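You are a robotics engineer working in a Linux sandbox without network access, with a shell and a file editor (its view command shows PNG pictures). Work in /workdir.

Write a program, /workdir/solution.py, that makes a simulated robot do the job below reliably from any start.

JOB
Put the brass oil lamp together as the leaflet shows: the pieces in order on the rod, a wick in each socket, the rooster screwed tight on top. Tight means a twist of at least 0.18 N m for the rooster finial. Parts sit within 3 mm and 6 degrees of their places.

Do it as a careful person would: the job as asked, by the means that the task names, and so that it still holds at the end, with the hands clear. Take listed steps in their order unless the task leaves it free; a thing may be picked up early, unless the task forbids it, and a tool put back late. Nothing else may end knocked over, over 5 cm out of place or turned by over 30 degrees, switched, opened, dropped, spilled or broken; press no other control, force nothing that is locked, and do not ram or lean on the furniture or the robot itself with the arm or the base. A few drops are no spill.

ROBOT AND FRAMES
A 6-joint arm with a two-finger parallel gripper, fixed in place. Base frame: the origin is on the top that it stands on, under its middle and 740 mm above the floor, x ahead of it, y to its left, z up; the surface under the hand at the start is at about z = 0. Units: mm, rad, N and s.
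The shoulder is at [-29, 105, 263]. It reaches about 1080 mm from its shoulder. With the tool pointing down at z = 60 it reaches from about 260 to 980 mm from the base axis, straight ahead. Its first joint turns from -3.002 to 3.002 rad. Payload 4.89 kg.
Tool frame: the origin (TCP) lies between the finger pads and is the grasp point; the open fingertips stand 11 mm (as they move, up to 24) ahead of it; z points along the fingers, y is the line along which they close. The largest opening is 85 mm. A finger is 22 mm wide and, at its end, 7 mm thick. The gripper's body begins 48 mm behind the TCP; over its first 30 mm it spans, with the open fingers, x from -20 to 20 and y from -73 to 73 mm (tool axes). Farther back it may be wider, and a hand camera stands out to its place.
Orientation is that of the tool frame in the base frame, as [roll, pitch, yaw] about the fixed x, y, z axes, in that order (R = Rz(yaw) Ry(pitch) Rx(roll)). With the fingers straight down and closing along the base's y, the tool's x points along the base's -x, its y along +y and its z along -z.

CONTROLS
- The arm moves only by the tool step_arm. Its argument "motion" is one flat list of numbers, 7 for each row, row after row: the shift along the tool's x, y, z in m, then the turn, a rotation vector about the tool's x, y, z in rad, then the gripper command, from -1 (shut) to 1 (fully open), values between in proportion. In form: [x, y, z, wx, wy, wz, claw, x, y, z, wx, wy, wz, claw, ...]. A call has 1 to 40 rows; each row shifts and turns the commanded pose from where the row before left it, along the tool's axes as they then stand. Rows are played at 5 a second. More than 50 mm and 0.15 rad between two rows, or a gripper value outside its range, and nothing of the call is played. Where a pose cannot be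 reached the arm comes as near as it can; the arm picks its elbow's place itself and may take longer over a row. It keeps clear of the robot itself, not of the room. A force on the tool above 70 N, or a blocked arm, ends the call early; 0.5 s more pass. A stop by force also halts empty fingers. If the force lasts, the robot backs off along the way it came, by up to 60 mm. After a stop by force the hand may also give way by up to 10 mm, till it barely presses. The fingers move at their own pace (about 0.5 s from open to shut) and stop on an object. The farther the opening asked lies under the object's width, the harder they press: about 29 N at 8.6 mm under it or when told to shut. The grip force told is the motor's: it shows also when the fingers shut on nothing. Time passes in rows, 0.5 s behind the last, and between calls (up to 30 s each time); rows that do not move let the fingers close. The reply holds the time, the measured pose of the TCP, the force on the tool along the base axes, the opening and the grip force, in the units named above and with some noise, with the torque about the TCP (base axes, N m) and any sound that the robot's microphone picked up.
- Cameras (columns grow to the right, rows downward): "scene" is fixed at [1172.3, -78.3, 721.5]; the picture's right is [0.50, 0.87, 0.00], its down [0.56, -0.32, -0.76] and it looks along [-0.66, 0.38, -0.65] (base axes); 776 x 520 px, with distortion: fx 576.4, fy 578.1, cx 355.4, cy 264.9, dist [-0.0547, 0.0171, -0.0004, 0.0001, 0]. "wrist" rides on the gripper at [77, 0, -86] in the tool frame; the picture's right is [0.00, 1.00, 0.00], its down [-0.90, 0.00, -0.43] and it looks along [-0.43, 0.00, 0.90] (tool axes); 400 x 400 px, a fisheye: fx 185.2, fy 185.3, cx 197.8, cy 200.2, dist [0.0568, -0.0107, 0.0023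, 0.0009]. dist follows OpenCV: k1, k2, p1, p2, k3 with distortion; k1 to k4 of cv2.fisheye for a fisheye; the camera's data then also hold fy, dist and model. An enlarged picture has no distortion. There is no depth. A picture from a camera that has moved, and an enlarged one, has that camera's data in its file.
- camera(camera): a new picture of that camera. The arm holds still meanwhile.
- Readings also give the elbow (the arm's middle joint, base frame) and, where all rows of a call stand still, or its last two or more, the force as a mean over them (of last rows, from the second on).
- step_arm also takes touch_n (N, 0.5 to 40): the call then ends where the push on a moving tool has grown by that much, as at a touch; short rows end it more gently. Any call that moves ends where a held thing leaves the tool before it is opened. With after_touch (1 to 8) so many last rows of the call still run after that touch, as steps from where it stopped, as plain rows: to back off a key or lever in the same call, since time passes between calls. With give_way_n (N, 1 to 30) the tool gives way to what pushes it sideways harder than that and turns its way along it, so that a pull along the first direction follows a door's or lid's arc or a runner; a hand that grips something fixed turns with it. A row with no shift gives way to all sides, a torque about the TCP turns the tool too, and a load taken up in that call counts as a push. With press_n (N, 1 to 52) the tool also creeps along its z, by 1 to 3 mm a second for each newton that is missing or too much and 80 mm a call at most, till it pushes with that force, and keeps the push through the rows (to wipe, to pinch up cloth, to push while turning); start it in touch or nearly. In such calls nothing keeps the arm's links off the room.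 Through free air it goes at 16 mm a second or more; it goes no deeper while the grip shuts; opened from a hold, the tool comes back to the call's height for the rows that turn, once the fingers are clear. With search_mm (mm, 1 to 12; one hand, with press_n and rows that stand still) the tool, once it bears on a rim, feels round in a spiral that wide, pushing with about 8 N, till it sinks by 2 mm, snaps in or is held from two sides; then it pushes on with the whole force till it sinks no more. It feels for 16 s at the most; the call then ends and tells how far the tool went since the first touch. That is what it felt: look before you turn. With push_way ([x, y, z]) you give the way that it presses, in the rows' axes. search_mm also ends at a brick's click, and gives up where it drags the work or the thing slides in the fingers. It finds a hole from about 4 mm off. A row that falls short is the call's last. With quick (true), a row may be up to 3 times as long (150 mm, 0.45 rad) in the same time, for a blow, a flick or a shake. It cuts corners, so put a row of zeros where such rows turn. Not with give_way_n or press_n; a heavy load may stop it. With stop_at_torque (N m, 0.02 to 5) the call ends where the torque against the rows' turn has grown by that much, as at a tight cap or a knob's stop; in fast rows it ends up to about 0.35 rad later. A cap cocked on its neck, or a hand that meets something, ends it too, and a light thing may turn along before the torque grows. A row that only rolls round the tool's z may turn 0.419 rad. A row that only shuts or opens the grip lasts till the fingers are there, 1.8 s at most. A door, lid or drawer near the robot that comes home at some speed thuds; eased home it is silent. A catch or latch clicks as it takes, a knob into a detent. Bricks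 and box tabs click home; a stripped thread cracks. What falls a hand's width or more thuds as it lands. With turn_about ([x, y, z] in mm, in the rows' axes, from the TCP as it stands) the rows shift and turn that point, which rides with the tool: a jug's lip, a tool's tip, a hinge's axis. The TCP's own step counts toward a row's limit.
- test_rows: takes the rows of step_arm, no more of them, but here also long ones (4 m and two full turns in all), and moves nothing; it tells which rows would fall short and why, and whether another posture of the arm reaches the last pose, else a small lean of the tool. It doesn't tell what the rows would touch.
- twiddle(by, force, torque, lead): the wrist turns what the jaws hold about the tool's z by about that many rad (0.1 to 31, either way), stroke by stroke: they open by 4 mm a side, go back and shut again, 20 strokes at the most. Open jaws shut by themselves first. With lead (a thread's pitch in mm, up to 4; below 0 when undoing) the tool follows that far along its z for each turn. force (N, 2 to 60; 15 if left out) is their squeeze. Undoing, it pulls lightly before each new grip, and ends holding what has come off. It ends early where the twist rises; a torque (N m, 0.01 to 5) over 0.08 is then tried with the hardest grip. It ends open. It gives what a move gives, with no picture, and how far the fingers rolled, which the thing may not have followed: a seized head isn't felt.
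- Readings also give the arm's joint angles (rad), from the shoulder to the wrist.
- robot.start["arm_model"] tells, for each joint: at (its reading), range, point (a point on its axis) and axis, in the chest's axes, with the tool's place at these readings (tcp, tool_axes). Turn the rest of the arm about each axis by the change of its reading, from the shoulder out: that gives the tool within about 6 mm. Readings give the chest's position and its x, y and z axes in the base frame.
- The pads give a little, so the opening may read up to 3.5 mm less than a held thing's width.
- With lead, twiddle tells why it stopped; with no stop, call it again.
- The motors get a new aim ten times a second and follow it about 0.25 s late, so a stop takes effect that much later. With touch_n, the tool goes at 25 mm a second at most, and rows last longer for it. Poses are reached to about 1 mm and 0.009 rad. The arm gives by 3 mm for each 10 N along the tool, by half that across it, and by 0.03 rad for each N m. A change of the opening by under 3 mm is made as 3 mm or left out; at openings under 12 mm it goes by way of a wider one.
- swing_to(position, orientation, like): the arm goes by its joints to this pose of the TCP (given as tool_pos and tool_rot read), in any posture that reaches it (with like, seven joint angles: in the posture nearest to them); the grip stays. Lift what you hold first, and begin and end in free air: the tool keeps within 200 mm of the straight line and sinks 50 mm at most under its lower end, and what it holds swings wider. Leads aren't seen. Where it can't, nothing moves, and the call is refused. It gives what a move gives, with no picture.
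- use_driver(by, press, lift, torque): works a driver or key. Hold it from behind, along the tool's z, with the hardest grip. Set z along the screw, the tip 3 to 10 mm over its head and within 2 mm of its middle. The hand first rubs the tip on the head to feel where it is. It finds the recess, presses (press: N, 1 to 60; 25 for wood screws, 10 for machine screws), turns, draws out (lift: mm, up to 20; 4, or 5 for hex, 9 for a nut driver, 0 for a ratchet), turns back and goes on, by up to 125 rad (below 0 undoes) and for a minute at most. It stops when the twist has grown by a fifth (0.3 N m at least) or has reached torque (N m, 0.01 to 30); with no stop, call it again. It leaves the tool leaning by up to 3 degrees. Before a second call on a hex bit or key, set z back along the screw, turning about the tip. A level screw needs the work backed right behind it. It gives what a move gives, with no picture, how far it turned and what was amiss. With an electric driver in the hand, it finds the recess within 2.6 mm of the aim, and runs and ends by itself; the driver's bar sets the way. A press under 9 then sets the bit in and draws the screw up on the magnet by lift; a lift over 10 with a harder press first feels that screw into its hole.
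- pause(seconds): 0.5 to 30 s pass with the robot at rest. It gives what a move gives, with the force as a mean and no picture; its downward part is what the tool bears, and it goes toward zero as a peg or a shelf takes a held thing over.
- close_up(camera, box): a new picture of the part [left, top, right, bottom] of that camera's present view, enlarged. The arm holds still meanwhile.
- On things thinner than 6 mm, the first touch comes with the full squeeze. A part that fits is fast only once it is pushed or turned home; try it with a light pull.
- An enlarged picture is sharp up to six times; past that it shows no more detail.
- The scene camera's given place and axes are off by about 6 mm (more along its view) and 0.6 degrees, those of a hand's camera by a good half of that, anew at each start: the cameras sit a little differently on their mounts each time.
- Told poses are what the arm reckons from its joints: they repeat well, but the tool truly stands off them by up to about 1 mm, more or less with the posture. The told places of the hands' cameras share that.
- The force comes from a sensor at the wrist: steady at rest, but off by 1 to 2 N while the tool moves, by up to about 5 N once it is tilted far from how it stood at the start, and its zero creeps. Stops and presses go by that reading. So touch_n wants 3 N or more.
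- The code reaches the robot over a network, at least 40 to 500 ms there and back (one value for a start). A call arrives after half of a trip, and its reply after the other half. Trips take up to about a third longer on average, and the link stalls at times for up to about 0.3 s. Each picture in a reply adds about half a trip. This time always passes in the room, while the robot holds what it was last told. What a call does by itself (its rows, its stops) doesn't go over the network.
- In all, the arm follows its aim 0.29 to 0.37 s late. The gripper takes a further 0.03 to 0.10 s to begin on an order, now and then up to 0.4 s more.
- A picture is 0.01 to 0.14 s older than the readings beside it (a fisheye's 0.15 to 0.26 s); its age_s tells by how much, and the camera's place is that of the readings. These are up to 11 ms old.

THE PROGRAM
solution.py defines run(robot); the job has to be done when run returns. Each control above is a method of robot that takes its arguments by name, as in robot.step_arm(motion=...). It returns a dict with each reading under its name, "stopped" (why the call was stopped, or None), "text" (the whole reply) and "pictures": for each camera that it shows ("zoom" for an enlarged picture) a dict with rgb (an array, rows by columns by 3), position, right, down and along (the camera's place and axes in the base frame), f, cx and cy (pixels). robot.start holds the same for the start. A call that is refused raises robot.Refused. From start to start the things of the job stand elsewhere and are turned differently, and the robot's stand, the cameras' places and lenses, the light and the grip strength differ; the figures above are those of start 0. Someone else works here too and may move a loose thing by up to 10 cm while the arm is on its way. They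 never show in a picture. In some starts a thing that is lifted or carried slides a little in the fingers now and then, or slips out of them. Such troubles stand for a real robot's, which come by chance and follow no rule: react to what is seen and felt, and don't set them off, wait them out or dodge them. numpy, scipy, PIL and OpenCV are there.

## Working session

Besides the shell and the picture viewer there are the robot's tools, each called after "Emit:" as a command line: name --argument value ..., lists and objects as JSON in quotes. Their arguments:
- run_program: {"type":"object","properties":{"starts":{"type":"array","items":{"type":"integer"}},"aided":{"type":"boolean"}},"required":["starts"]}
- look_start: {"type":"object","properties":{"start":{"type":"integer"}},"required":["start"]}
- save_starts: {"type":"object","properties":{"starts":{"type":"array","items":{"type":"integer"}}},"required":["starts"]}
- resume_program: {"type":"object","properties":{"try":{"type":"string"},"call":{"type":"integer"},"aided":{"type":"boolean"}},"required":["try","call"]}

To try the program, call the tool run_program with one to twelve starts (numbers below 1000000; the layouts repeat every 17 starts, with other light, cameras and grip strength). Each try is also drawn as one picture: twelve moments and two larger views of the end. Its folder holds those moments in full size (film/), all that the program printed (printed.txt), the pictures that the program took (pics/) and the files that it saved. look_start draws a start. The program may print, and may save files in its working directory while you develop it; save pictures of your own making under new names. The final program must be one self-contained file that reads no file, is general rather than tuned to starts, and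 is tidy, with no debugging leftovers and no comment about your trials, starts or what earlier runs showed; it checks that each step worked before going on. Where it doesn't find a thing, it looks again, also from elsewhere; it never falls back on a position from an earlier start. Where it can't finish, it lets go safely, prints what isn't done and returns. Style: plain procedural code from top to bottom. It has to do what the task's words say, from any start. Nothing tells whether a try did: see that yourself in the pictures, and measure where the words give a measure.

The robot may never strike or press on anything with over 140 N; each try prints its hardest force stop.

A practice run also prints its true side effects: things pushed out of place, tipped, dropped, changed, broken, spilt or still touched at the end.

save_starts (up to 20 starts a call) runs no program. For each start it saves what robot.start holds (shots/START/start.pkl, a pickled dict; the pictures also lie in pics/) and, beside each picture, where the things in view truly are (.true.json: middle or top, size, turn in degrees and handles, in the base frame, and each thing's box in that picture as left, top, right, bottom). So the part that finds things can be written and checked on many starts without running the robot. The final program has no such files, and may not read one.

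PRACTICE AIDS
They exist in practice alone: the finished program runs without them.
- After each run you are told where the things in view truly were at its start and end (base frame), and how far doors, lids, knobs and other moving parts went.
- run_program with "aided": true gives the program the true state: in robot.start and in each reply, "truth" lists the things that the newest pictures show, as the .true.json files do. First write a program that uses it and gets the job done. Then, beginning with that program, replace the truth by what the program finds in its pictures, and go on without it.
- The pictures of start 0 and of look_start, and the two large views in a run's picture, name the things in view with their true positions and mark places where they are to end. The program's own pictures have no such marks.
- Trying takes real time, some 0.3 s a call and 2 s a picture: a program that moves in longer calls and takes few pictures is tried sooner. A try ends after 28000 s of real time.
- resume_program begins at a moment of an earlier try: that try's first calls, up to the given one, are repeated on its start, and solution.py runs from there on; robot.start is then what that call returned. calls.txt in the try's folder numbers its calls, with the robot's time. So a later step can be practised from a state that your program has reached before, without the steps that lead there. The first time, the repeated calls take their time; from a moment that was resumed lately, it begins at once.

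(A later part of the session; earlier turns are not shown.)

```bash
cd /workdir && wc -l src/*.py && cat src/z_run.py && cat src/i_build.py
```

```text
   56 src/a_head.py
   98 src/b_geom.py
  120 src/c_shapes.py
  100 src/d_cam.py
  128 src/e_fit.py
  226 src/f_move.py
  269 src/g_look.py
  353 src/h_pick.py
  326 src/i_build.py
  112 src/j_screw.py
   92 src/z_run.py
 1880 total
# ---------------------------------------------------------------- the job

def begin(robot):
    """Set up what the program knows, from the readings and pictures of the start."""
    job.robot, job.wrist = robot, robot.start['pictures']['wrist']
    note(robot.start)
    job.aim_place, job.aim_axes, job.opening = job.place, job.axes, FULL_OPENING
    job.told_place = job.wrist_place = job.axes.T @ (job.wrist['position'] - job.place)
    job.told_axes = job.wrist_axes = job.axes.T @ camera_axes(job.wrist)
    job.scene_turn, job.table_hues = np.eye(3), {'scene': [], 'wrist': []}
    job.things, job.rack, job.failed_grips, job.held = [], [], [], None
    job.wall = job.table = np.zeros((2 * MAP_SPAN // MAP_CELL,) * 2, np.uint8)
    job.wall_gap, job.table_middle = np.full(job.wall.shape, 500.0), job.place * [1, 1, 0]
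    job.wall_normal, job.wall_front, job.leaflet_front = np.zeros(3), -MAP_SPAN, MAP_SPAN
    job.lamp_kind, job.lamp_yaw, job.loose_kinds = FOOT, 0.0, list(KINDS)
    job.may_lie = {ROOSTER.name}
    job.lost_at_lamp = job.wicks_in_doubt = job.calibrated = job.foot_moved = False


def look_round():
    """Find the things, and correct both cameras."""
    slide(np.r_[job.place[:2], 400, here()[3:]])
    map_room()
    survey()
    job.calibrated = job.calibrated or calibrate_wrist()
    if not job.calibrated:
        travel(plan_look(lamp())[0][0])
        job.calibrated = calibrate_wrist()
    if not job.calibrated:
        raise Trouble('the hand camera does not show the finger pads')
    calibrate_scene()


def recover(trouble):
    """Get the hand clear after a step has gone wrong, and look round if something has fallen."""
    at_lamp = any(np.linalg.norm(thing.place[:2] - job.place[:2]) < 110 for thing in listed(job.lamp_kind))
    job.lost_at_lamp = job.lost_at_lamp or at_lamp and job.held is None
    job.wicks_in_doubt |= LARGE_DISH not in job.loose_kinds and (at_lamp or isinstance(trouble, Dropped))
    if isinstance(trouble, Dropped):
        grip(job.least_width + 17)
    rise = ROD_TOP + 25 - held_at(here()).place[2] if job.held and at_lamp else np.clip(330 - job.place[2], 0, 60)
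    move_by(max(rise, 0) * UP, step=10, touch_n=15)
    if job.held:
        put_down()
    if isinstance(trouble, Dropped):
        survey()


def attempt(step, *arguments):
    """Do a step, several times if need be; a refused call counts as trouble too.  Tells whether it worked."""
    trouble, job.lost_at_lamp = None, False
    for _ in range(8):
        try:
            if trouble:
                recover(trouble)
            step(*arguments)
            return True
        except (*MISHAPS, job.robot.Refused) as error:
            print(f'Trouble: {error}.')
            trouble = error
    attempt_to_rest(trouble)
    return False


def attempt_to_rest(trouble):
    """Put down what the hand holds and take the arm away."""
    for _ in range(3):
        try:
            recover(trouble)
            return park()
        except (*MISHAPS, job.robot.Refused) as error:
            trouble = error


def steps_of_job():
    pieces = [(f'put the {piece.name} on the rod', mount, piece) for piece in PIECES]
    wicks = [(f'stand a wick in socket {index + 1}', set_wick, index) for index in range(5)]
    checks = [(f'see to the wick in socket {index + 1}', keep_wick, index) for index in range(5)]
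    return [('find the parts', look_round), ('make room round the foot', make_room),
            *pieces[:3], *wicks, *pieces[3:5], *checks, *pieces[5:],
            ('start the rooster on the thread', start_rooster), ('screw the rooster down', run_rooster_down),
            ('turn the rooster tight', tighten_rooster), *checks, ('take the hand away', park)]


def run(robot):
    begin(robot)
    steps = steps_of_job()
    for number, (_, *step) in enumerate(steps):
        if not attempt(*step):
            print('Not done: ' + '; '.join(text for text, *_ in steps[number:]) + '.')
            return
    print('The lamp is assembled and the rooster is tight.')
# ---------------------------------------------------------------- building the lamp

def set_lamp(place, axes):
    """Note where the lamp stands."""
    job.things = [thing for thing in job.things if thing.kind.name != 'lamp']
    job.things.append(make_thing(job.lamp_kind, place * [1, 1, 0], axes))
    job.lamp_yaw = azimuth_of(axes[:, 0])


def seated(piece):
    """The piece as it stands in its place on the rod."""
    return make_thing(piece, lamp().place * [1, 1, 0] + piece.seat * UP, lamp().axes)


def plan_look(foot):
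    options = [[np.r_[foot.place + 30 * heading(azimuth) + 290 * UP, azimuth, 0.2]] for azimuth in AZIMUTHS]
    return choose(options, FULL_OPENING, obstacles(), 'look at the foot'), FULL_OPENING


def calibrate_scene():
    """Correct the scene camera's aim by where the hand camera sees the foot, and map the room anew."""
    before, after = (foot.middle - job.scene['position'] for foot in (lamp(), inspect(FOOT, plan_look)))
    turn = np.cross(before, after) / (before @ after)
    if np.linalg.norm(turn) < 0.04:
        job.scene_turn = turned(turn) @ job.scene_turn
    job.things, job.wall, job.table = known(FOOT), 0 * job.wall, 0 * job.table
    map_room()
    survey()


def socket_place(stand, index):
    return stand.place + LARGE_DISH.seat * UP + stand.axes @ five_times(SOCKET)[index]


def socket_options(stand, index, tilts):
    """Lists of poses that take a wick down into a socket of the lamp."""
    wick = make_thing(WICK, socket_place(stand, index), np.eye(3))
    outward = azimuth_of(wick.place - stand.place)
    return [grip_poses(wick, outward + turn, tilt) for tilt in tilts for turn in np.arange(-0.75, 0.8, 0.15)]


def round_socket(stand, index):
    """The obstacles for a hand that works at one socket: the lamp's stem, the other wicks, and all else."""
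    stem = [(x, y, radius, top) for x, y, radius, top in stand.cylinders
            if top > LARGE_DISH.seat + 20 and np.hypot(*stand.place[:2] - (x, y)) < 3]
    wicks = [(*socket_place(stand, other)[:2], 6, LARGE_DISH.seat + 40) for other in range(5) if other != index]
    return obstacles(lamp()) + stem + wicks


def room_at_socket(stand, index, tilts):
    return merits(socket_options(stand, index, tilts), 28, round_socket(stand, index)).max()


def rooms_at_sockets(place):
    """For each turn of the large dish on a lamp at a place, the room at the socket that is hardest to get at."""
    stands = [make_thing(lamp_with(PIECES[:3]), place, turned(yaw * UP)) for yaw in DISH_YAWS]
    return np.array([min(room_at_socket(stand, index, WICK.tilts[:2]) for index in range(5)) for stand in stands])


def room_round_lamp(place):
    """The room for the hand at the piece or socket that is hardest to get at, with the lamp growing on a place."""
    rooms = [rooms_at_sockets(place).max() - 17]
    for count, piece in enumerate([*PIECES, ROOSTER]):
        cylinders = STAND + make_thing(lamp_with(PIECES[:count]), place, np.eye(3)).cylinders
        for thing in known(piece):
            room = merits(grip_options(thing, piece.tilts), grip_width(thing) + 16, cylinders).max()
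            if room < 16:
                room = merits(fetch_options(thing), grip_width(thing) + 16, cylinders).max()
            rooms.append(room)
    return min(rooms)


def make_room():
    """If the arm would not get at a piece or a socket, slide the lamp's foot a little aside by the rod."""
    foot = lamp()
    room = room_round_lamp(foot.place)
    if room > 0 or job.foot_moved:
        return
    places = [place for place in foot.place + ring(FOOT_SHIFT, 0, 8) if wall_gap(place) > 80
              and all(np.hypot(place[0] - x, place[1] - y) > radius + 72 for x, y, radius, _ in obstacles(foot))]
    rooms = [room_round_lamp(place) for place in places]
    if max(rooms, default=room) < room + 5:
        return
    shift, rod = places[np.argmax(rooms)] - foot.place, foot.cylinders[:1]
    poses = choose(grip_options(foot, [0.66]), 36, obstacles(foot) + rod, 'take the rod')
    travel(poses[0], 36)
    if not slide(poses[-1], touch_n=TOUCH):
        raise Trouble('the rod is not between the open fingers')
    grip(SHUT)
    job.foot_moved = True
    slide(shifted(poses[-1], shift), step=4)
    set_lamp(foot.place + shift, foot.axes)
    let_go()
    inspect(FOOT, plan_look)


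def sight_rod(guess, low, high):
    """An upright plane through the hand camera and the dark rod, as its level normal and offset, or None."""
    pic = close_up('wrist', guess + np.outer([low, high], UP), 18)
    toward = (guess - pic['position']) * [1, 1, 0]
    across = np.cross(UP, toward) / np.linalg.norm(toward)
    offsets = np.arange(-240, 241) / 10
    pixels = project(pic, guess + offsets[:, None] * across + np.linspace(low, high, 40)[:, None, None] * UP)
    strip = sample(pic['smooth'], pixels).sum(2)
    slope = np.median((strip[:, 4:] - strip[:, :-4]) / (strip[:, 4:] + strip[:, :-4] + 10), 0)
    slope = np.pad(slope * in_picture(pic, pixels[:, 2:-2]).all(0), 2)
    falls, rises = (cv2.dilate(sign * slope[None], np.ones((1, 9)))[0] for sign in (-1, 1))
    score = np.minimum(falls[:-80], rises[80:]) * (np.percentile(strip[:, 40:-40], 25, axis=0) < 200)
    middle = score.argmax() + 40
    if score.max() < 0.03:
        return None
    edges = []
    for sign in (-1, 1):
        near = np.clip(middle + 40 * sign + np.arange(-9, 10), 0, len(offsets) - 1)
        weight = np.maximum(sign * slope[near] - (sign * slope[near]).max() / 2, 0)
        edges.append(offsets[near] @ weight / weight.sum())
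    normal = np.cross(UP, toward + np.mean(edges) * across)
    normal /= np.linalg.norm(normal)
    return normal[:2], normal @ pic['position']


def locate_rod(pose):
    """Find the rod from two sides while the held piece hovers over it in the pose."""
    guess = lamp().place * [1, 1, 0]
    high = min(ROD_TOP - 17, ROD_TOP + HOVER - 0.65 * np.abs(job.held.kind.points[:, :2]).max())
    low = max(high - 25, job.held.kind.seat + 1)
    planes = []
    for side in (-1, 1):
        slide(shifted(pose, 32 * side * tool_axes(pose)[:, 1]), step=16)
        planes.append(sight_rod(guess, low, high))
    if None not in planes:
        place = np.r_[np.linalg.solve(*map(np.array, zip(*planes))), 0.0]
        if np.linalg.norm(place - guess) < 25:
            set_lamp(place, lamp().axes)
            return True
    doubt(*known(job.lamp_kind))
    return False


def azimuth_at_rod(piece):
    """The side from which the hand has most room to take the held piece down the rod."""
    azimuths = AZIMUTHS
    if piece.period == FIFTH:
        spout = tool_axes(upright_pose(np.zeros(3), 0.0)) @ job.held.axes[:, 0]
        yaws = job.dish_yaws if piece is LARGE_DISH else [job.lamp_yaw]
        azimuths = [yaw + k * FIFTH - azimuth_of(spout) for yaw in yaws for k in range(5)]
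    rod = lamp().place * [1, 1, 0]
    heights = np.linspace(ROD_TOP + 45, piece.seat, 6)
    options = [[upright_pose(rod + height * UP, azimuth) for height in heights] for azimuth in azimuths]
    others = [cylinder for cylinder in obstacles() if np.linalg.norm(cylinder[:2] - rod[:2]) > 3]
    return choose(options, job.width + 12, others, f'put the {piece.name} on the rod')[0, 3]


def on_rod(height, azimuth):
    """The pose in which the held thing has its base at a height on the rod's axis."""
    return upright_pose(lamp().place * [1, 1, 0] + height * UP, azimuth)


def thread_on(piece):
    """Bring the held piece over the rod and a little way down it.  Gives the arm's bias there."""
    for farther in (0, 0, 1.8, -1.8, 3.5, -3.5, 5.2, -5.2):
        azimuth = azimuth_at_rod(piece)
        travel(on_rod(ROD_TOP + HOVER + 30, azimuth))
        check_held()
        if not locate_rod(on_rod(ROD_TOP + HOVER, azimuth)):
            move_by(30 * UP)
            continue
        check_held()
        offset = farther * heading(azimuth)
        bias = settle(shifted(on_rod(ROD_TOP + 3, azimuth), offset), job.held.place, 16 * UP, touch_n=TOUCH)
        if bias is not None:
            free, bias = job.force, shifted(bias, offset)
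            for push in (TOUCH, 2 * TOUCH):
                if slide(on_rod(ROD_TOP - 11, azimuth) + bias, step=2.5, touch_n=push):
                    return azimuth, shifted(bias, 0.2 * (job.force - free) * [1, 1, 0])
                if held_at(here()).place[2] > ROD_TOP - 3:
                    break
                bias = shifted(bias, 0.3 * (job.force - free) * [1, 1, 0])
        move_by(20 * UP, step=8)
    raise Trouble(f'the {piece.name} does not go over the rod')


def lower(piece, azimuth, bias):
    """Take the held piece down the rod till it rests on the others, and let it go."""
    if held_at(here()).place[2] > piece.seat + 8:
        slide(on_rod(piece.seat + 6, azimuth) + bias, step=5, touch_n=15)
    slide(on_rod(piece.seat - 2, azimuth) + bias, step=1.5, touch_n=TOUCH)
    let_go()


def seen_on_rod(piece, slack=3.0):
    """The piece as the hand camera shows it in its place on the rod, or None."""
    seen = check_place(seated(piece), slack, rise=2)
    hides_rod = share_of('brass', seen.place + np.outer(np.arange(0, 5, 0.5), UP)) > 0.5
    return seen if seen.worth > 0.35 and abs(seen.place[2] - piece.seat) < 2.5 and hides_rod else None


def face(options):
    """With open fingers, stop short of the best of several grips, from where the hand camera sees the place."""
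    options = [[shifted(poses[-1], -80 * tool_axes(poses[-1])[:, 2])] for poses in options]
    travel(choose(options, FULL_OPENING, obstacles(), 'look at the lamp')[0], FULL_OPENING)


def look_on_rod(piece):
    """Go and see whether the piece is in its place on the rod."""
    face(grip_options(seated(piece), piece.tilts[:1]))
    return seen_on_rod(piece, 6.0)


def set_on_stack(piece, azimuth, bias):
    """Lower the held piece onto the others.  Gives it as it is then seen there."""
    lower(piece, azimuth, bias)
    seen = seen_on_rod(piece) or look_on_rod(piece)
    if seen is None:
        raise Trouble(f'the {piece.name} is not seen in its place on the rod')
    return seen


def spout_error(small_dish):
    return wrap(azimuth_of(small_dish.axes[:, 0]) - job.lamp_yaw, FIFTH)


def line_up_spouts(seen):
    """Turn the small dish on the rod till its spouts lie over those of the large one."""
    for _ in range(4):
        if not locate_dish():
            raise Trouble('the large dish is not seen on the rod')
        if abs(spout_error(seen)) < 0.045:
            return
        azimuth = here()[3]
        grasp(seen, grip_poses(seen, azimuth, SMALL_DISH.tilts[0]), grip_width(seen) + 16)
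        lifted = held_at(here())
        azimuth -= spout_error(lifted)
        slide(upright_pose(lifted.place, azimuth))
        seen = set_on_stack(SMALL_DISH, azimuth, np.zeros(5))
    raise Trouble('the spouts of the dishes do not line up')


def mount(piece):
    """Take a piece from the table and set it down on the others on the rod."""
    if piece is LARGE_DISH:
        rooms = rooms_at_sockets(lamp().place)
        job.dish_yaws = DISH_YAWS[rooms > rooms.max() - 4]
    seen = look_on_rod(piece) if job.lost_at_lamp else None
    if seen is None:
        pick_up(piece, piece.tilts)
        seen = set_on_stack(piece, *thread_on(piece))
    if piece is SMALL_DISH:
        line_up_spouts(seen)
    axes = seen.axes if piece is LARGE_DISH else lamp().axes
    job.lamp_kind = lamp_with(PIECES[:PIECES.index(piece) + 1])
    set_lamp(seen.place, axes)
    job.loose_kinds.remove(piece)


def locate_dish():
    """Look at the large dish from close by and note where the lamp stands."""
    seen = check_place(seated(LARGE_DISH), 5)
    if seen.worth < 0.3:
        doubt(*known(job.lamp_kind))
        return False
    set_lamp(seen.place, as_numbered(seen.axes))
    return True


def feel_into_socket(goal):
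    """Lower the held wick to the pose; where it meets the socket's rim, try a little nearer and farther."""
    bias = settle(shifted(goal, 13 * UP), job.held.place, 14 * UP, touch_n=TOUCH)
    for offset in () if bias is None else (0, 2.2, -2.2, 4.4, -4.4):
        pose = shifted(goal, offset * heading(goal[3])) + bias
        if offset:
            play([shifted(aimed(), 4 * UP), shifted(pose, 14 * UP)])
        slide(shifted(pose, -3 * UP), step=2, touch_n=TOUCH)
        if here()[2] < goal[2] + 4:
            return True
    return False


def wick_stands(index):
    """Whether the hand camera shows a wick's white tip upright over the socket."""
    socket = socket_place(lamp(), index)
    close_up('wrist', socket + WICK_TIP, 16)
    return tip_share(WICK, socket, np.eye(3)) > 0.7


def look_in_socket(index):
    """Go and see whether a wick stands in the socket."""
    face(socket_options(lamp(), index, WICK.tilts))
    if not locate_dish():
        raise Trouble('the large dish is not seen on the rod')
    return wick_stands(index)


def bring_wick(index):
    """Lower the held wick into a socket and let it go."""
    for _ in range(4):
        tilt, stand = upright_pose(np.zeros(3), 0.0)[4], lamp()
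        poses = choose(socket_options(stand, index, [tilt]), 28, round_socket(stand, index), 'reach the socket')
        travel(poses[0])
        check_held()
        slide(poses[1])
        if locate_dish() and feel_into_socket(upright_pose(socket_place(lamp(), index), poses[0, 3])):
            return let_go()
        move_by(40 * UP, step=8)
    raise Trouble('the wick does not go into its socket')


def set_wick(index):
    """Take a wick from the table and stand it in a socket."""
    if job.lost_at_lamp and look_in_socket(index):
        return
    rooms = np.array([room_at_socket(lamp(), index, [tilt]) for tilt in WICK.tilts])
    if rooms.max() < -4:
        raise Trouble('the hand has no room at the socket')
    pick_up(WICK, [tilt for tilt, room in zip(WICK.tilts, rooms) if room > rooms.max() - 6])
    bring_wick(index)
    if not wick_stands(index) and not look_in_socket(index):
        raise Trouble('the wick is not seen in its socket')


def keep_wick(index):
    """After a mishap, see that the socket still has its wick."""
    if job.wicks_in_doubt and not look_in_socket(index):
        set_wick(index)
```

```bash
cd /workdir && cat src/g_look.py
```

```text
# ---------------------------------------------------------------- looking round

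def robot_mask(pic):
    """Where arm, hand and load may hide the room in a scene picture."""
    middles, radii, _ = robot_balls(here()[None], job.width, load_balls())
    mask = np.zeros(pic['brass'].shape, np.uint8)
    for middle, radius, pixel in zip(middles[0], radii, np.clip(project(pic, middles[0]), -4000, 4000)):
        cv2.circle(mask, (int(pixel[0]), int(pixel[1])), int((1.2 * radius + 14) * pixels_per_mm(pic, middle)), 1, -1)
    return mask > 0


def contours(mask):
    """The outlines of a mask's patches, the largest first."""
    found = cv2.findContours(mask.astype(np.uint8), cv2.RETR_EXTERNAL, cv2.CHAIN_APPROX_NONE)[0]
    return sorted(found, key=cv2.contourArea, reverse=True)


def filled(pic, *outlines):
    return cv2.drawContours(np.zeros(pic['brass'].shape, np.uint8), outlines, -1, 1, -1)


def opened(mask, radius):
    """The mask without its specks and thin lines."""
    return cv2.morphologyEx(mask.astype(np.uint8), cv2.MORPH_OPEN, disc(radius))


def map_wall(pic, wall, table):
    """Add the masks of wall with leaflet and of the table to the map, and find the lines along which they meet."""
    steps = np.arange(-MAP_SPAN, MAP_SPAN, MAP_CELL) + MAP_CELL / 2
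    cells = np.stack(np.meshgrid(steps, steps, [0.0], indexing='ij'), -1)[:, :, 0]
    pixels = project(pic, cells)
    job.wall = cv2.morphologyEx(job.wall | sample(wall, pixels), cv2.MORPH_CLOSE, disc(12))
    outside, inside = (cv2.distanceTransform(part, cv2.DIST_L2, 5) for part in (1 - job.wall, job.wall))
    job.wall_gap = MAP_CELL * (outside - inside)
    job.table = job.table | sample(table, pixels) * in_picture(pic, pixels)
    edge, top = cells[(inside == 1) & (cv2.dilate(job.table, disc(2)) > 0)], cells[job.table > 0]
    if len(edge) > 40:
        normals = heading(np.radians(np.arange(0, 360, 0.5)))
        offsets, backs = normals @ edge.T, np.percentile(normals @ top.T, 0.2, axis=1)
        best = np.exp(-((offsets - backs[:, None] + 5) / 12) ** 2).sum(1).argmax()
        job.wall_normal, job.wall_front, job.table_middle = normals[best], backs[best], np.median(top, 0)
        front = offsets[best][np.abs(offsets[best] - job.wall_front - 220) < 100]
        job.leaflet_front = np.percentile(front, 80) + 8 if len(front) > 20 else job.wall_front + 320


def map_rack(pic, wood):
    """Cover the wick rack with cylinders."""
    rack = []
    for contour in contours(wood)[:4]:
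        box = cv2.minAreaRect(on_plane(pic, contour[:, 0], 7)[:, :2].astype(np.float32))
        if 20 < min(box[1]) < 100 and max(box[1]) < 230:
            corners = np.roll(cv2.boxPoints(box), int(box[1][0] < box[1][1]), 0)
            ends = (corners[0] + corners[1]) / 2, (corners[2] + corners[3]) / 2
            rack += [(x, y, min(box[1]) / 2 + 3, 14) for x, y in np.linspace(*ends, 10)[1:-1]]
            rack += [(x, y, 3, 14) for x, y in corners]
    job.rack = rack or job.rack


def map_room():
    """Take a scene picture, and note from it where table, wall, leaflet and wick rack are."""
    job.scene = prepared(job.robot.camera(camera='scene')['pictures']['scene'], 'scene')
    pic, free = job.scene, ~robot_mask(job.scene)
    pic['brass'] &= free
    bare, pale = (contours(opened(pic[colour] & free, 2)) for colour in ('bare', 'pale'))
    if not bare:
        raise Trouble('the scene camera does not show the table')
    least = cv2.contourArea(bare[0]) / 50
    bare, pale = ([patch for patch in patches if cv2.contourArea(patch) >= least] for patches in (bare, pale))
    map_wall(pic, filled(pic, *pale), filled(pic, *bare))
    map_rack(pic, pic['wood'] & free & filled(pic, cv2.convexHull(np.vstack(bare))))


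def park():
    """Take the arm out of the scene camera's view, high above everything."""
    now = here()
    tilt = now[4] if job.held else 0.0
    bearings = np.clip(azimuth_of(job.table_middle[:2] - BASE_AXIS) + np.arange(-1.5, 1.6, 0.3), -1.5, 2.0)
    poses = np.array([np.r_[BASE_AXIS + far * heading(bearing)[:2], 400, bearing + np.pi, tilt]
                      for far in (380, 520, 640) for bearing in bearings])
    middles, radii, _ = robot_balls(poses, job.width, load_balls())
    off_middle = np.linalg.norm(project(job.scene, middles) - [job.scene['cx'], job.scene['cy']], axis=2)
    sizes = (radii / np.linalg.norm(middles - job.scene['position'], axis=2)) ** 2
    cost = (sizes * np.exp(-(off_middle / 240) ** 2)).sum(1) + 1e-5 * np.linalg.norm(poses[:, :3] - now[:3], axis=1)
    cost[gaps(poses, job.width, obstacles()).min(1) < 20] += 100
    roomy = wall_gap(middles).min(1) > 150
    travel(poses[np.argmin(cost + ~roomy)])


def calibrate_wrist(needed):
    """Correct the hand camera's place by the finger pads, if the needed share of their edges can be made out."""
    pads = SimpleNamespace(solid=[], lines=pad_lines(job.width))
    pic = close_up('wrist', np.vstack(placed(pads.lines, job.place, job.axes)), 6)
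    points, normals, _ = zip(*visible_edges(pic, pads, job.place, job.axes))
    points, normals = np.vstack(points)[::2], np.vstack(normals)[::2]
    sight = (job.place - pic['position']) / np.linalg.norm(job.place - pic['position'])
    steps = np.arange(-16, 16.1, 0.4)
    across = np.stack(np.meshgrid(steps, steps), -1).reshape(-1, 2) @ [pic['right'], np.cross(sight, pic['right'])]
    trials = []
    for depth in range(-28, 29, 2):
        pixels = project(pic, points + across[:, None] + depth * sight)
        change = np.linalg.norm(sample(pic['smooth'], pixels + 1.5 * normals)
                                - sample(pic['smooth'], pixels - 1.5 * normals), axis=2)
        clearness = (change / (change + 25)).mean(1)
        trials.append((clearness.max(), across[clearness.argmax()] + depth * sight))
    freedom = freedom_of(3 * np.eye(3), [0.01 * sight])
    shifts = [shift for _, shift in sorted(trials, key=lambda trial: -trial[0])[:5]]
    place, axes, share = max((fit(pic, pads, job.place + shift, job.axes, freedom, 1.0) for shift in shifts),
                             key=lambda found: found[2])
    if share < needed:
        return False
    back = axes.T @ job.axes
    job.wrist_place = back @ (job.wrist_place - job.axes.T @ (place - job.place))
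    job.wrist_axes = back @ job.wrist_axes
    return True


def evidence_of(pic):
    return (pic['brass'] - 0.6 * pic['bare'] - 0.4 * (pic['bare'] | pic['pale'] | pic['wood'])).astype(np.float32)


def patches_on_table(pic, brass):
    """The outlines of the brass patches that stand on the table within reach."""
    patches = []
    for contour in contours(brass)[:60]:
        middle = on_plane(pic, contour[:, 0].mean(0), 12)
        scale, mask = pixels_per_mm(pic, middle), filled(pic, contour)
        around = (cv2.dilate(mask, disc(2 + 4 * scale)) > 0) & ~(pic['brass'] | pic['wood'])
        if (mask.sum() > 45 * scale ** 2 and np.linalg.norm(middle[:2]) < 1300 and wall_gap(middle) > -15
                and pic['bare'][around].sum() > 0.35 * around.sum()):
            patches.append(contour)
    return patches


def is_round(kind, axes):
    """Whether the thing looks the same however it is turned on the table."""
    return not kind.period and abs(axes[2, 2]) > 0.99


def is_propped(kind, axes):
    """Whether it is a dish that leans on something."""
    return kind.period == FIFTH and axes[2, 2] < 0.99999


def free_turns(kind, axes):
    """The axes round which a resting thing can be seen to have turned."""
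    return np.eye(3)[0 if is_propped(kind, axes) else 3 if is_round(kind, axes) else 2:]


def tip_share(kind, place, axes):
    """How much of a wick's white tip the last close-up shows where it would be."""
    if kind is not WICK:
        return 0.0
    return max(share_of('pale', place + shift + WICK_TIP @ axes.T) for shift in [0, *ring(1.5, 0, 6)])


def guesses(pic, evidence, pixels):
    """For each kind and way to rest, the place and axes in which its silhouette best covers a patch."""
    scale = pixels_per_mm(pic, on_plane(pic, pixels.mean(0), 12))
    span = np.ptp(pixels, axis=0).max() / scale / 2 + 4
    for kind in [job.lamp_kind, *job.loose_kinds]:
        for rest in kind.rests if kind.name in job.may_lie else kind.rests[:1]:
            matches, period = [], FIFTH if kind.period == FIFTH and not is_propped(kind, rest) else 2 * np.pi
            for yaw in [0] if is_round(kind, rest) else np.arange(0, period, FIFTH / 5):
                axes = turned(yaw * UP) @ rest
                points = kind.points @ axes.T
                middle = points.mean(0)
                spread = on_plane(pic, pixels, middle[2] - points[:, 2].min())
                place = (spread.min(0) + spread.max(0)) / 2 - middle
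                if np.ptp(project(pic, place + points), axis=0).max() > 4 * span * scale:
                    break
                area, _, place = match(pic, evidence, kind, place, axes, span)
                matches.append((area + 50 * tip_share(kind, place, axes), place, kind, axes))
            yield from sorted(matches, key=lambda found: -found[0])[:1]


def is_expected(thing):
    return any(old.kind is thing.kind and np.linalg.norm(old.middle - thing.middle) < 20 for old in job.things)


def recognise(pic, evidence, contour):
    """The thing that best explains a brass patch, or None.

    Some pieces look alike from straight above, so the hand camera leans to what was seen there before.
    """
    mask, things = filled(pic, contour) > 0, []
    for _, place, kind, axes in sorted(guesses(pic, evidence, contour[:, 0]), key=lambda found: -found[0])[:5]:
        _, agreement, place = match(pic, evidence, kind, place, axes, 10)
        sight = place - pic['position']
        freedom = freedom_of([*np.diag([4, 4, 0.3]), 0.01 * sight], 0.2 * free_turns(kind, axes))
        fitted, axes, share = fit(pic, kind, place, axes, freedom, 2.5 + np.ptp(kind.points[:, 0]) / 40)
        thing = make_thing(kind, fitted - sight * (fitted[2] + (kind.points @ axes[2]).min()) / sight[2], axes)
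        thing.worth = share * max(agreement, 0) ** 0.5 * silhouette(pic, thing.parts)[mask].mean() ** 0.15
        thing.worth *= 1 + 0.4 * tip_share(kind, place, axes)
        things.append(thing)
    lean = 0.3 if pic['camera'] == 'wrist' else 0.0
    return max((thing for thing in things if thing.worth > 0.3),
               key=lambda thing: thing.worth + lean * is_expected(thing), default=None)


def as_numbered(axes):
    """The lamp looks the same after a fifth of a turn: the axes that keep the numbering of its sockets."""
    return turned((job.lamp_yaw + wrap(azimuth_of(axes[:, 0]) - job.lamp_yaw, FIFTH)) * UP)


def wholly_in(pic, thing):
    return in_picture(pic, project(pic, np.vstack(thing.parts))).mean() > 0.95


def take_stock(pic):
    """Bring the list of things up to date from a close-up."""
    evidence, found = evidence_of(pic), []
    scale = pixels_per_mm(pic, on_plane(pic, np.array(pic['brass'].shape[::-1]) / 2, 0))
    brass = cv2.morphologyEx(pic['brass'].astype(np.uint8), cv2.MORPH_CLOSE, disc(2 * scale))
    if pic['camera'] == 'scene':
        brass[robot_mask(pic)] = 0
    forget_vanished(pic)
    for thing in job.things:
        if in_picture(pic, project(pic, thing.middle), -200) and not wholly_in(pic, thing):
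            brass[cv2.dilate(silhouette(pic, thing.parts), disc(2 * scale)) > 0] = 0
    for _ in range(20):
        patches = patches_on_table(pic, opened(brass, 1.5 * scale))
        if not patches:
            break
        thing, mask = recognise(pic, evidence, patches[0]), filled(pic, patches[0])
        if thing and wholly_in(pic, thing) and (thing.worth > 0.5 or in_picture(pic, patches[0], 2).all()):
            mask = cv2.dilate(silhouette(pic, thing.parts), disc(2 * scale))
            found.append(thing)
            if thing.kind is job.lamp_kind:
                thing.axes = as_numbered(thing.axes)
        brass[mask > 0], evidence[mask > 0] = 0, 0
    for thing in found:
        enter(thing)


def enter(new):
    """Put a thing on the list in place of what was thought to be there, unless that was seen better."""
    rivals = [old for old in job.things if np.linalg.norm(old.middle - new.middle) < 25
              or old.kind is new.kind and not old.worth and np.linalg.norm(old.middle - new.middle) < 130]
    if is_propped(new.kind, new.axes):
        rivals = [old for old in rivals if old.kind.period == FIFTH]
    if all(old.kind is new.kind or old.worth < new.worth + 0.2 for old in rivals):
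        forget(*rivals)
        job.things.append(new)


def forget(*things):
    job.things = [thing for thing in job.things if not any(thing is gone for gone in things)]


def forget_vanished(pic):
    """Drop the things from the list in whose place the picture shows the bare table."""
    for thing in job.things:
        mask = silhouette(pic, thing.parts) > 0
        if in_picture(pic, project(pic, thing.middle), 2) and mask.any() and pic['bare'][mask].mean() > 0.6:
            forget(thing)


def survey():
    """Find the things on the table with the scene camera."""
    park()
    map_room()
    forget_vanished(job.scene)
    patches = [on_plane(job.scene, contour[:, 0], 12) for contour in patches_on_table(job.scene, job.scene['brass'])]
    while patches:
        pic = close_up('scene', patches.pop(0), 55)
        take_stock(pic)
        patches = [points for points in patches if not in_picture(pic, project(pic, points), 25).all()]
```

```bash
cd /workdir && cat src/h_pick.py
```

```text
# ---------------------------------------------------------------- finding and taking

def listed(kind):
    return [thing for thing in job.things if thing.kind is kind]


def known(kind):
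    return [thing for thing in listed(kind) if thing.worth > 0]


def doubt(*things):
    """The things have to be looked for again; till then the arm still keeps clear of their places."""
    for thing in things:
        thing.worth = 0.0


def lamp():
    return find(job.lamp_kind)


def look_from_above(spot):
    """Look down on a spot of the table with the hand camera, if the arm can get there."""
    tilt = here()[4] if job.held else 0.3
    sight = np.array([77.0, 0.0, -86.0])
    options = [[pose_with(sight, spot + 60 * heading(azimuth) + 360 * UP, azimuth, tilt)] for azimuth in AZIMUTHS]
    if merits(options, job.width, obstacles()).max() > 10:
        travel(choose(options, job.width, obstacles(), 'look')[0])
        take_stock(close_up('wrist', spot[None], 200))


def find(kind):
    """The surest and nearest thing of a kind.  If none is known, look for it with the one camera and then the other."""
    if not known(kind):
        survey()
    if not known(kind) and len(job.may_lie) < len(KINDS):
        job.may_lie = {other.name for other in KINDS}
        survey()
    if not known(kind):
        steps = np.arange(-1100, 1101, 220.0)
        spots = [np.array([x, y, 0.0]) for x in steps for y in steps if 250 < np.hypot(x, y) < 1150]
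        for spot in sorted(spots, key=lambda spot: np.linalg.norm(spot - job.table_middle))[:16]:
            if not known(kind) and wall_gap(spot) > 0:
                look_from_above(spot)
    if not known(kind):
        raise Trouble(f'no {kind.name} is to be seen')
    return max(known(kind), key=lambda thing: thing.worth - np.linalg.norm(thing.place[:2] - job.place[:2]) / 2000)


def inspect(kind, plan):
    """Go over a thing and look until it is where it was thought to be.

    plan gives, for a thing, the poses from over it down to it and the fingers' opening.
    """
    for _ in range(6):
        thing = find(kind)
        doubt(thing)
        poses, opening = plan(thing)
        travel(poses[0], opening)
        take_stock(close_up('wrist', thing.middle[None], 110))
        seen = [new for new in known(kind) if np.linalg.norm(new.middle - thing.middle) < 12]
        if seen:
            return seen[0]
    raise Trouble(f'the hand camera does not find the {kind.name}')


def spun(kind, axes):
    """The axes, and for a dish also those of its other turns round its bore."""
    shares = (0, -0.2, 0.2, -0.4, 0.4) if kind.period == FIFTH else (0,)
    return [axes @ turned(share * FIFTH * UP) for share in shares]


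def check_place(thing, slack=3.0, rise=0.2):
    """A thing as a close look with the hand camera shows it; its worth tells how clearly it does."""
    pic = close_up('wrist', np.vstack(thing.parts), 6 + slack)
    freedom = freedom_of(np.diag([2, 2, rise]), 0.1 * free_turns(thing.kind, thing.axes))
    fits = [fit(pic, thing.kind, thing.place, axes, freedom, slack) for axes in spun(thing.kind, thing.axes)]
    best = max(fits, key=lambda found: found[2])
    if best[2] < 0.6:
        fits += [fit(pic, thing.kind, thing.place + shift, best[1], freedom, slack / 2) for shift in ring(slack, 0, 6)]
    return make_thing(thing.kind, *max(fits, key=lambda found: found[2]))


def check_held():
    """Look how the thing sits between the fingers now.  It counts as shifted only if that fits clearly better."""
    held = job.held
    pic = close_up('wrist', np.vstack(placed(held.parts, job.place, job.axes)), 8)
    x, y, z = job.axes.T
    place, axes = job.place + job.axes @ held.place, job.axes @ held.axes
    sight = (place - pic['position']) / np.linalg.norm(place - pic['position'])
    best = fit(pic, held.kind, place, axes, freedom_of([y, np.cross(sight, y)]), 1.2)
    freedom = freedom_of([3 * x, 0.5 * y, 3 * z], [0.02 * x, 0.1 * y, 0.02 * z, 0.1 * axes[:, 2]])
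    starts = [(place, axes, 2)] + [(place, other, 6) for other in spun(held.kind, axes)]
    if best[2] < 0.5:
        pads = job.place + (fingertip_reach(job.width) - 8) * z
        swings = [turned(angle * y) for angle in (-0.4, -0.2, 0.2, 0.4)]
        starts += [(pads + swing @ (place - pads), swing @ axes, 4) for swing in swings]
        starts += [(place - drop * UP, axes, 4) for drop in (4, 8, 12)]
    fits = [best] + [fit(pic, held.kind, *start, freedom, slack) for *start, slack in starts]
    doubts = [0.1 + 0.01 * np.linalg.norm((new - place)[:2]) + 0.5 * np.linalg.norm((new_axes - axes)[:, 2])
              for new, new_axes, _ in fits[1:]]
    place, axes, share = fits[np.argmax([found[2] - doubt for found, doubt in zip(fits, [0, *doubts])])]
    if share < 0.3:
        held.worth = 0.0
        raise Trouble(f'the {held.kind.name} does not sit in the fingers as it should')
    job.held = make_thing(held.kind, job.axes.T @ (place - job.place), job.axes.T @ axes)


def stands(thing):
    return thing.axes[2, 2] > 0.9 or is_propped(thing.kind, thing.axes)


def lean_toward(thing, azimuth):
    """The angle by which a propped dish leans toward an azimuth; 0 for other things."""
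    return np.arcsin(heading(azimuth) @ thing.axes[:, 2] * is_propped(thing.kind, thing.axes))


def grip_width(thing):
    return (thing.kind.grip if stands(thing) else thing.kind.lying_grip)[0]


def with_rises(pose):
    return np.array([shifted(pose, rise * UP) for rise in RISES])


def grip_poses(thing, azimuth, tilt):
    """Poses down to the grip of a standing thing.  A tilted hand takes it with the pads' low corners."""
    width, height = thing.kind.grip
    side = np.clip(2.3 * tilt, -0.8, 0.8)
    height += 10.5 * (1 - abs(side)) * abs(np.sin(tilt))
    corner = thing.place + height * thing.axes[:, 2]
    return with_rises(pose_with(pad_corner(width, side), corner, azimuth, tilt + lean_toward(thing, azimuth)))


def grip_azimuths(thing):
    """The sides from which the fingers can close on a thing."""
    if is_round(thing.kind, thing.axes) or stands(thing) and thing.kind is not ROOSTER:
        return AZIMUTHS[np.abs(lean_toward(thing, AZIMUTHS + np.pi / 2)) < 0.065]
    return azimuth_of(thing.axes[:, 0 if stands(thing) else 2]) + np.array([0, np.pi])


def grip_options(thing, tilts):
    """Lists of poses down to a grip from which the thing can be held upright."""
    if stands(thing):
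        return [grip_poses(thing, azimuth, tilt) for tilt in tilts for azimuth in grip_azimuths(thing)]
    width, along, under = thing.kind.lying_grip
    corner = thing.place + along * thing.axes[:, 2] - under * thing.axes[:, 1] * thing.axes[2, 1]
    corner[2] = max(corner[2], 2.0)
    toward_top = AZIMUTHS if is_round(thing.kind, thing.axes) else grip_azimuths(thing)[:1]
    return [with_rises(pose_with(pad_corner(width), corner, azimuth, LEAN)) for azimuth in toward_top]


def fetch_options(thing):
    """Lists of poses down to any grip that will do to bring the thing to a better place."""
    if stands(thing):
        return grip_options(thing, FETCH_TILTS)
    width, along, under = thing.kind.lying_grip
    middle, options = thing.place + (along - under) * thing.axes[:, 2], []
    for tilt in FETCH_TILTS:
        height = max(middle[2], 2 + 9 * np.cos(tilt) + 10.5 * abs(np.sin(tilt)))
        options += [with_rises(pose_with(pad_corner(width, 0) - 9 * UP, np.r_[middle[:2], height], azimuth, tilt))
                    for azimuth in grip_azimuths(thing)]
    return options


def plan_grip(thing, tilts):
    """The best poses from over a thing down to its grip, and the fingers' opening."""
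    opening, cylinders, options = grip_width(thing) + 16, obstacles(thing), grip_options(thing, tilts)
    merit = merits(options, opening, cylinders).max()
    if merit < 16 and merits(fetch_options(thing), opening, cylinders).max() > merit + 6 * (merit > 0):
        options = fetch_options(thing)
    return choose(options, opening, cylinders, f'take the {thing.kind.name}'), opening


def go_down_to(thing, poses, opening):
    """From over a thing, bring the open fingers down to the last of the poses.  Gives the arm's bias there."""
    travel(poses[0], opening)
    slide(poses[-3], touch_n=TOUCH)
    bias = None if job.reply['stopped'] else settle(poses[-1], pad_corner(opening), RISES[-2] * UP, touch_n=TOUCH)
    doubt(thing)
    if bias is None:
        job.failed_grips.append(poses[-1])
        raise Trouble(f'the hand met something on its way down to the {thing.kind.name}')
    return bias


def grasp(thing, poses, opening):
    """Take hold of a thing and lift it a little.  If it then hangs badly in the fingers, set it straight back."""
    name, width = thing.kind.name, grip_width(thing)
    bias = go_down_to(thing, poses, opening)
    seen = check_place(thing, rise=1.0 if thing.kind.period == FIFTH else 0.2)
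    if seen.worth < 0.3:
        raise Trouble(f'the {name} is not between the open fingers')
    goal = shifted(poses[-1], (seen.place - thing.place) * [1, 1, 0])
    if np.linalg.norm(goal - poses[-1]) > 0.7:
        slide(goal + bias, touch_n=TOUCH)
    place, axes = job.axes.T @ (seen.place - job.place), job.axes.T @ seen.axes
    grip(SHUT)
    if abs(job.width - width + 1) > 4:
        width = job.width
        grip(opening)
        raise Trouble(f'the fingers closed to {width:.0f} mm on the {name}')
    axes = turned(np.cross(axes[:, 2], axes[:, 2] * [1, 0, 1])) @ axes
    job.held, job.least_width = make_thing(thing.kind, place * [1, 0, 1], axes), job.width - 5
    job.taken_tilt = poses[-1, 4] - lean_toward(thing, poses[-1, 3])
    move_by(22 * UP, step=8)
    try:
        check_held()
    except Trouble:
        move_by(-23 * UP, step=1.5, touch_n=4)
        let_go()
        raise
    forget(thing)


def upright_pose(place, azimuth):
    """The pose in which the held thing stands upright on a place."""
    axis = job.held.axes[:, 2]
    return pose_with(job.held.place, place, azimuth, np.arctan2(-axis[0], -axis[2]))


def let_go():
    """Open the fingers a little and draw them back along their length."""
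    job.held = None
    grip(job.width + 12)
    move_by(-BACK_OFF * job.axes[:, 2], step=12)


def resting_pose(spot, azimuth, tilt):
    """The pose in which the held thing, or else the fingers, just reach the table at a spot."""
    pose = pose_with(job.held.middle, spot, azimuth, tilt)
    points = np.vstack([*job.held.parts, pad_corner(job.width, 1), pad_corner(job.width, -1)])
    return shifted(pose, -(pose[2] + (points @ tool_axes(pose)[2]).min()) * UP)


def free_spots():
    """Spots on the table that the scene camera has seen empty, the nearest first."""
    steps = np.arange(-800, 801, 40.0)
    spots = np.stack(np.meshgrid(steps, steps, [0.0]), -1).reshape(-1, 3)
    pixels = project(job.scene, spots[:, None] + ring(45, 0, 8))
    free = (sample(job.scene['bare'].astype(np.uint8), pixels) > 0).all(1) & in_picture(job.scene, pixels, 10).all(1)
    far = np.linalg.norm(spots[:, :2] - BASE_AXIS, axis=1)
    free &= (far > 380) & (far < 760) & (wall_gap(spots) > 150)
    for x, y, radius, top in obstacles():
        free &= np.hypot(spots[:, 0] - x, spots[:, 1] - y) > radius + 70 + min(top, 150) / 2
    return sorted(spots[free], key=lambda spot: np.linalg.norm(spot[:2] - job.place[:2]))


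def held_at(pose):
    """The held thing as it would be with the hand in a pose."""
    axes = tool_axes(pose)
    return make_thing(job.held.kind, pose[:3] + axes @ job.held.place, axes @ job.held.axes)


def plan_put_down(tilt):
    """A free spot and the poses down to it, such that the hand has room to take the thing again."""
    opening, cylinders, spots = job.width + 16, obstacles(), free_spots()
    for needed, spot in [(22, spot) for spot in spots[::3]] + [(12, spot) for spot in spots]:
        options = [with_rises(resting_pose(spot, azimuth, tilt)) for azimuth in AZIMUTHS[::2]]
        elbows = solve_arm(np.array(options)[:, -1])[0][:, 2]
        merit = merits(options, opening, cylinders) * (elbows > BENT_ELBOW)
        for k in np.argsort(-merit)[:(merit > needed).sum()]:
            thing = held_at(options[k][-1])
            held, job.held = job.held, None
            again, job.held = merits(grip_options(thing, thing.kind.tilts[:1]), opening, cylinders).max(), held
            if again > needed:
                return spot, options[k]
    raise Trouble(f'there is no free spot for the {job.held.kind.name}')


def tilt_to_rest():
    """The hand's tilt in which the held thing comes to rest upright, or else on its side, or else as it lay."""
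    upright = upright_pose(np.zeros(3), 0.0)[4]
    if abs(wrap(upright - job.taken_tilt)) < 0.9:
        return upright
    tilts = [upright + np.arccos(rest[2, 2]) for rest in job.held.kind.rests if job.taken_tilt == LEAN]
    return next((max(tilt, LOW_TILT) for tilt in tilts if LOW_TILT - 0.7 < tilt < LEAN), job.taken_tilt)


def put_down():
    """Set the held thing on a free spot of the table."""
    spot, poses = plan_put_down(tilt_to_rest())
    tilt = poses[0, 4]
    travel(poses[1])
    slide(poses[2])
    if stands(held_at(poses[2])) and job.held.worth:
        check_held()
        tilt = np.clip(upright_pose(spot, 0.0)[4], -1.15, 0.85)
    goal = resting_pose(spot, poses[0][3], tilt)
    slide(shifted(goal, 12 * UP), step=10, touch_n=TOUCH)
    slide(shifted(goal, -12 * UP), step=1.5, touch_n=4)
    job.things.append(held_at(here()))
    let_go()


def draw_clear():
    """Take the held thing out from under the rim of the lamp's dish."""
    thing = held_at(here())
    points = np.vstack(thing.parts)
    for stand in listed(job.lamp_kind):
        short = max(radius + 8 - np.linalg.norm(points[:, :2] - (x, y), axis=1).min()
                    for x, y, radius, top in stand.cylinders if top > points[:, 2].min())
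        if short > 0:
            move_by(short * heading(azimuth_of(thing.middle - stand.place)), step=8, touch_n=TOUCH)


def is_stranded(thing):
    """Whether a thing lies so that the hand cannot come at it along its axis."""
    if stands(thing):
        return False
    options = grip_options(thing, ()) + fetch_options(thing)
    return merits(options, grip_width(thing) + 16, obstacles(thing)).max() < -4


def plan_pinch(thing):
    """Poses down to where the fingers can pinch a lying thing from any side, and their opening."""
    opening = min(2 * np.linalg.norm((np.vstack(thing.parts) - thing.middle)[:, :2], axis=1).max() + 12, FULL_OPENING)
    corner = np.r_[thing.middle[:2], 3]
    options = [with_rises(pose_with(pad_corner(opening - 25, np.sign(tilt)), corner, azimuth, tilt))
               for tilt in FETCH_TILTS[::2] for azimuth in AZIMUTHS]
    return choose(options, opening, obstacles(thing), f'reach the {thing.kind.name}'), opening


def pinch(thing):
    """Take hold of a stranded thing from any side and lift it a little.  It may turn between the fingers."""
    poses, opening = plan_pinch(thing)
    go_down_to(thing, poses, opening)
    grip(SHUT)
    if job.width < 9:
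        grip(opening)
        raise Trouble(f'the fingers closed beside the {thing.kind.name}')
    job.held = make_thing(thing.kind, job.axes.T @ (thing.place - job.place), job.axes.T @ thing.axes, 0.0)
    job.least_width, job.taken_tilt = job.width / 2, poses[-1, 4]
    forget(thing)
    move_by(22 * UP, step=4)


def pick_up(kind, tilts):
    """Take a thing of the kind as it stands upright; one that lies or is hard to get at is first moved."""
    for _ in range(6):
        if job.held:
            put_down()
        if is_stranded(find(kind)):
            pinch(inspect(kind, plan_pinch))
            draw_clear()
            continue
        thing = inspect(kind, lambda seen: plan_grip(seen, tilts))
        grasp(thing, *plan_grip(thing, tilts))
        draw_clear()
        if stands(thing) and np.isclose(tilts, job.taken_tilt).any():
            return
    raise Trouble(f'the {kind.name} does not stay upright')
```

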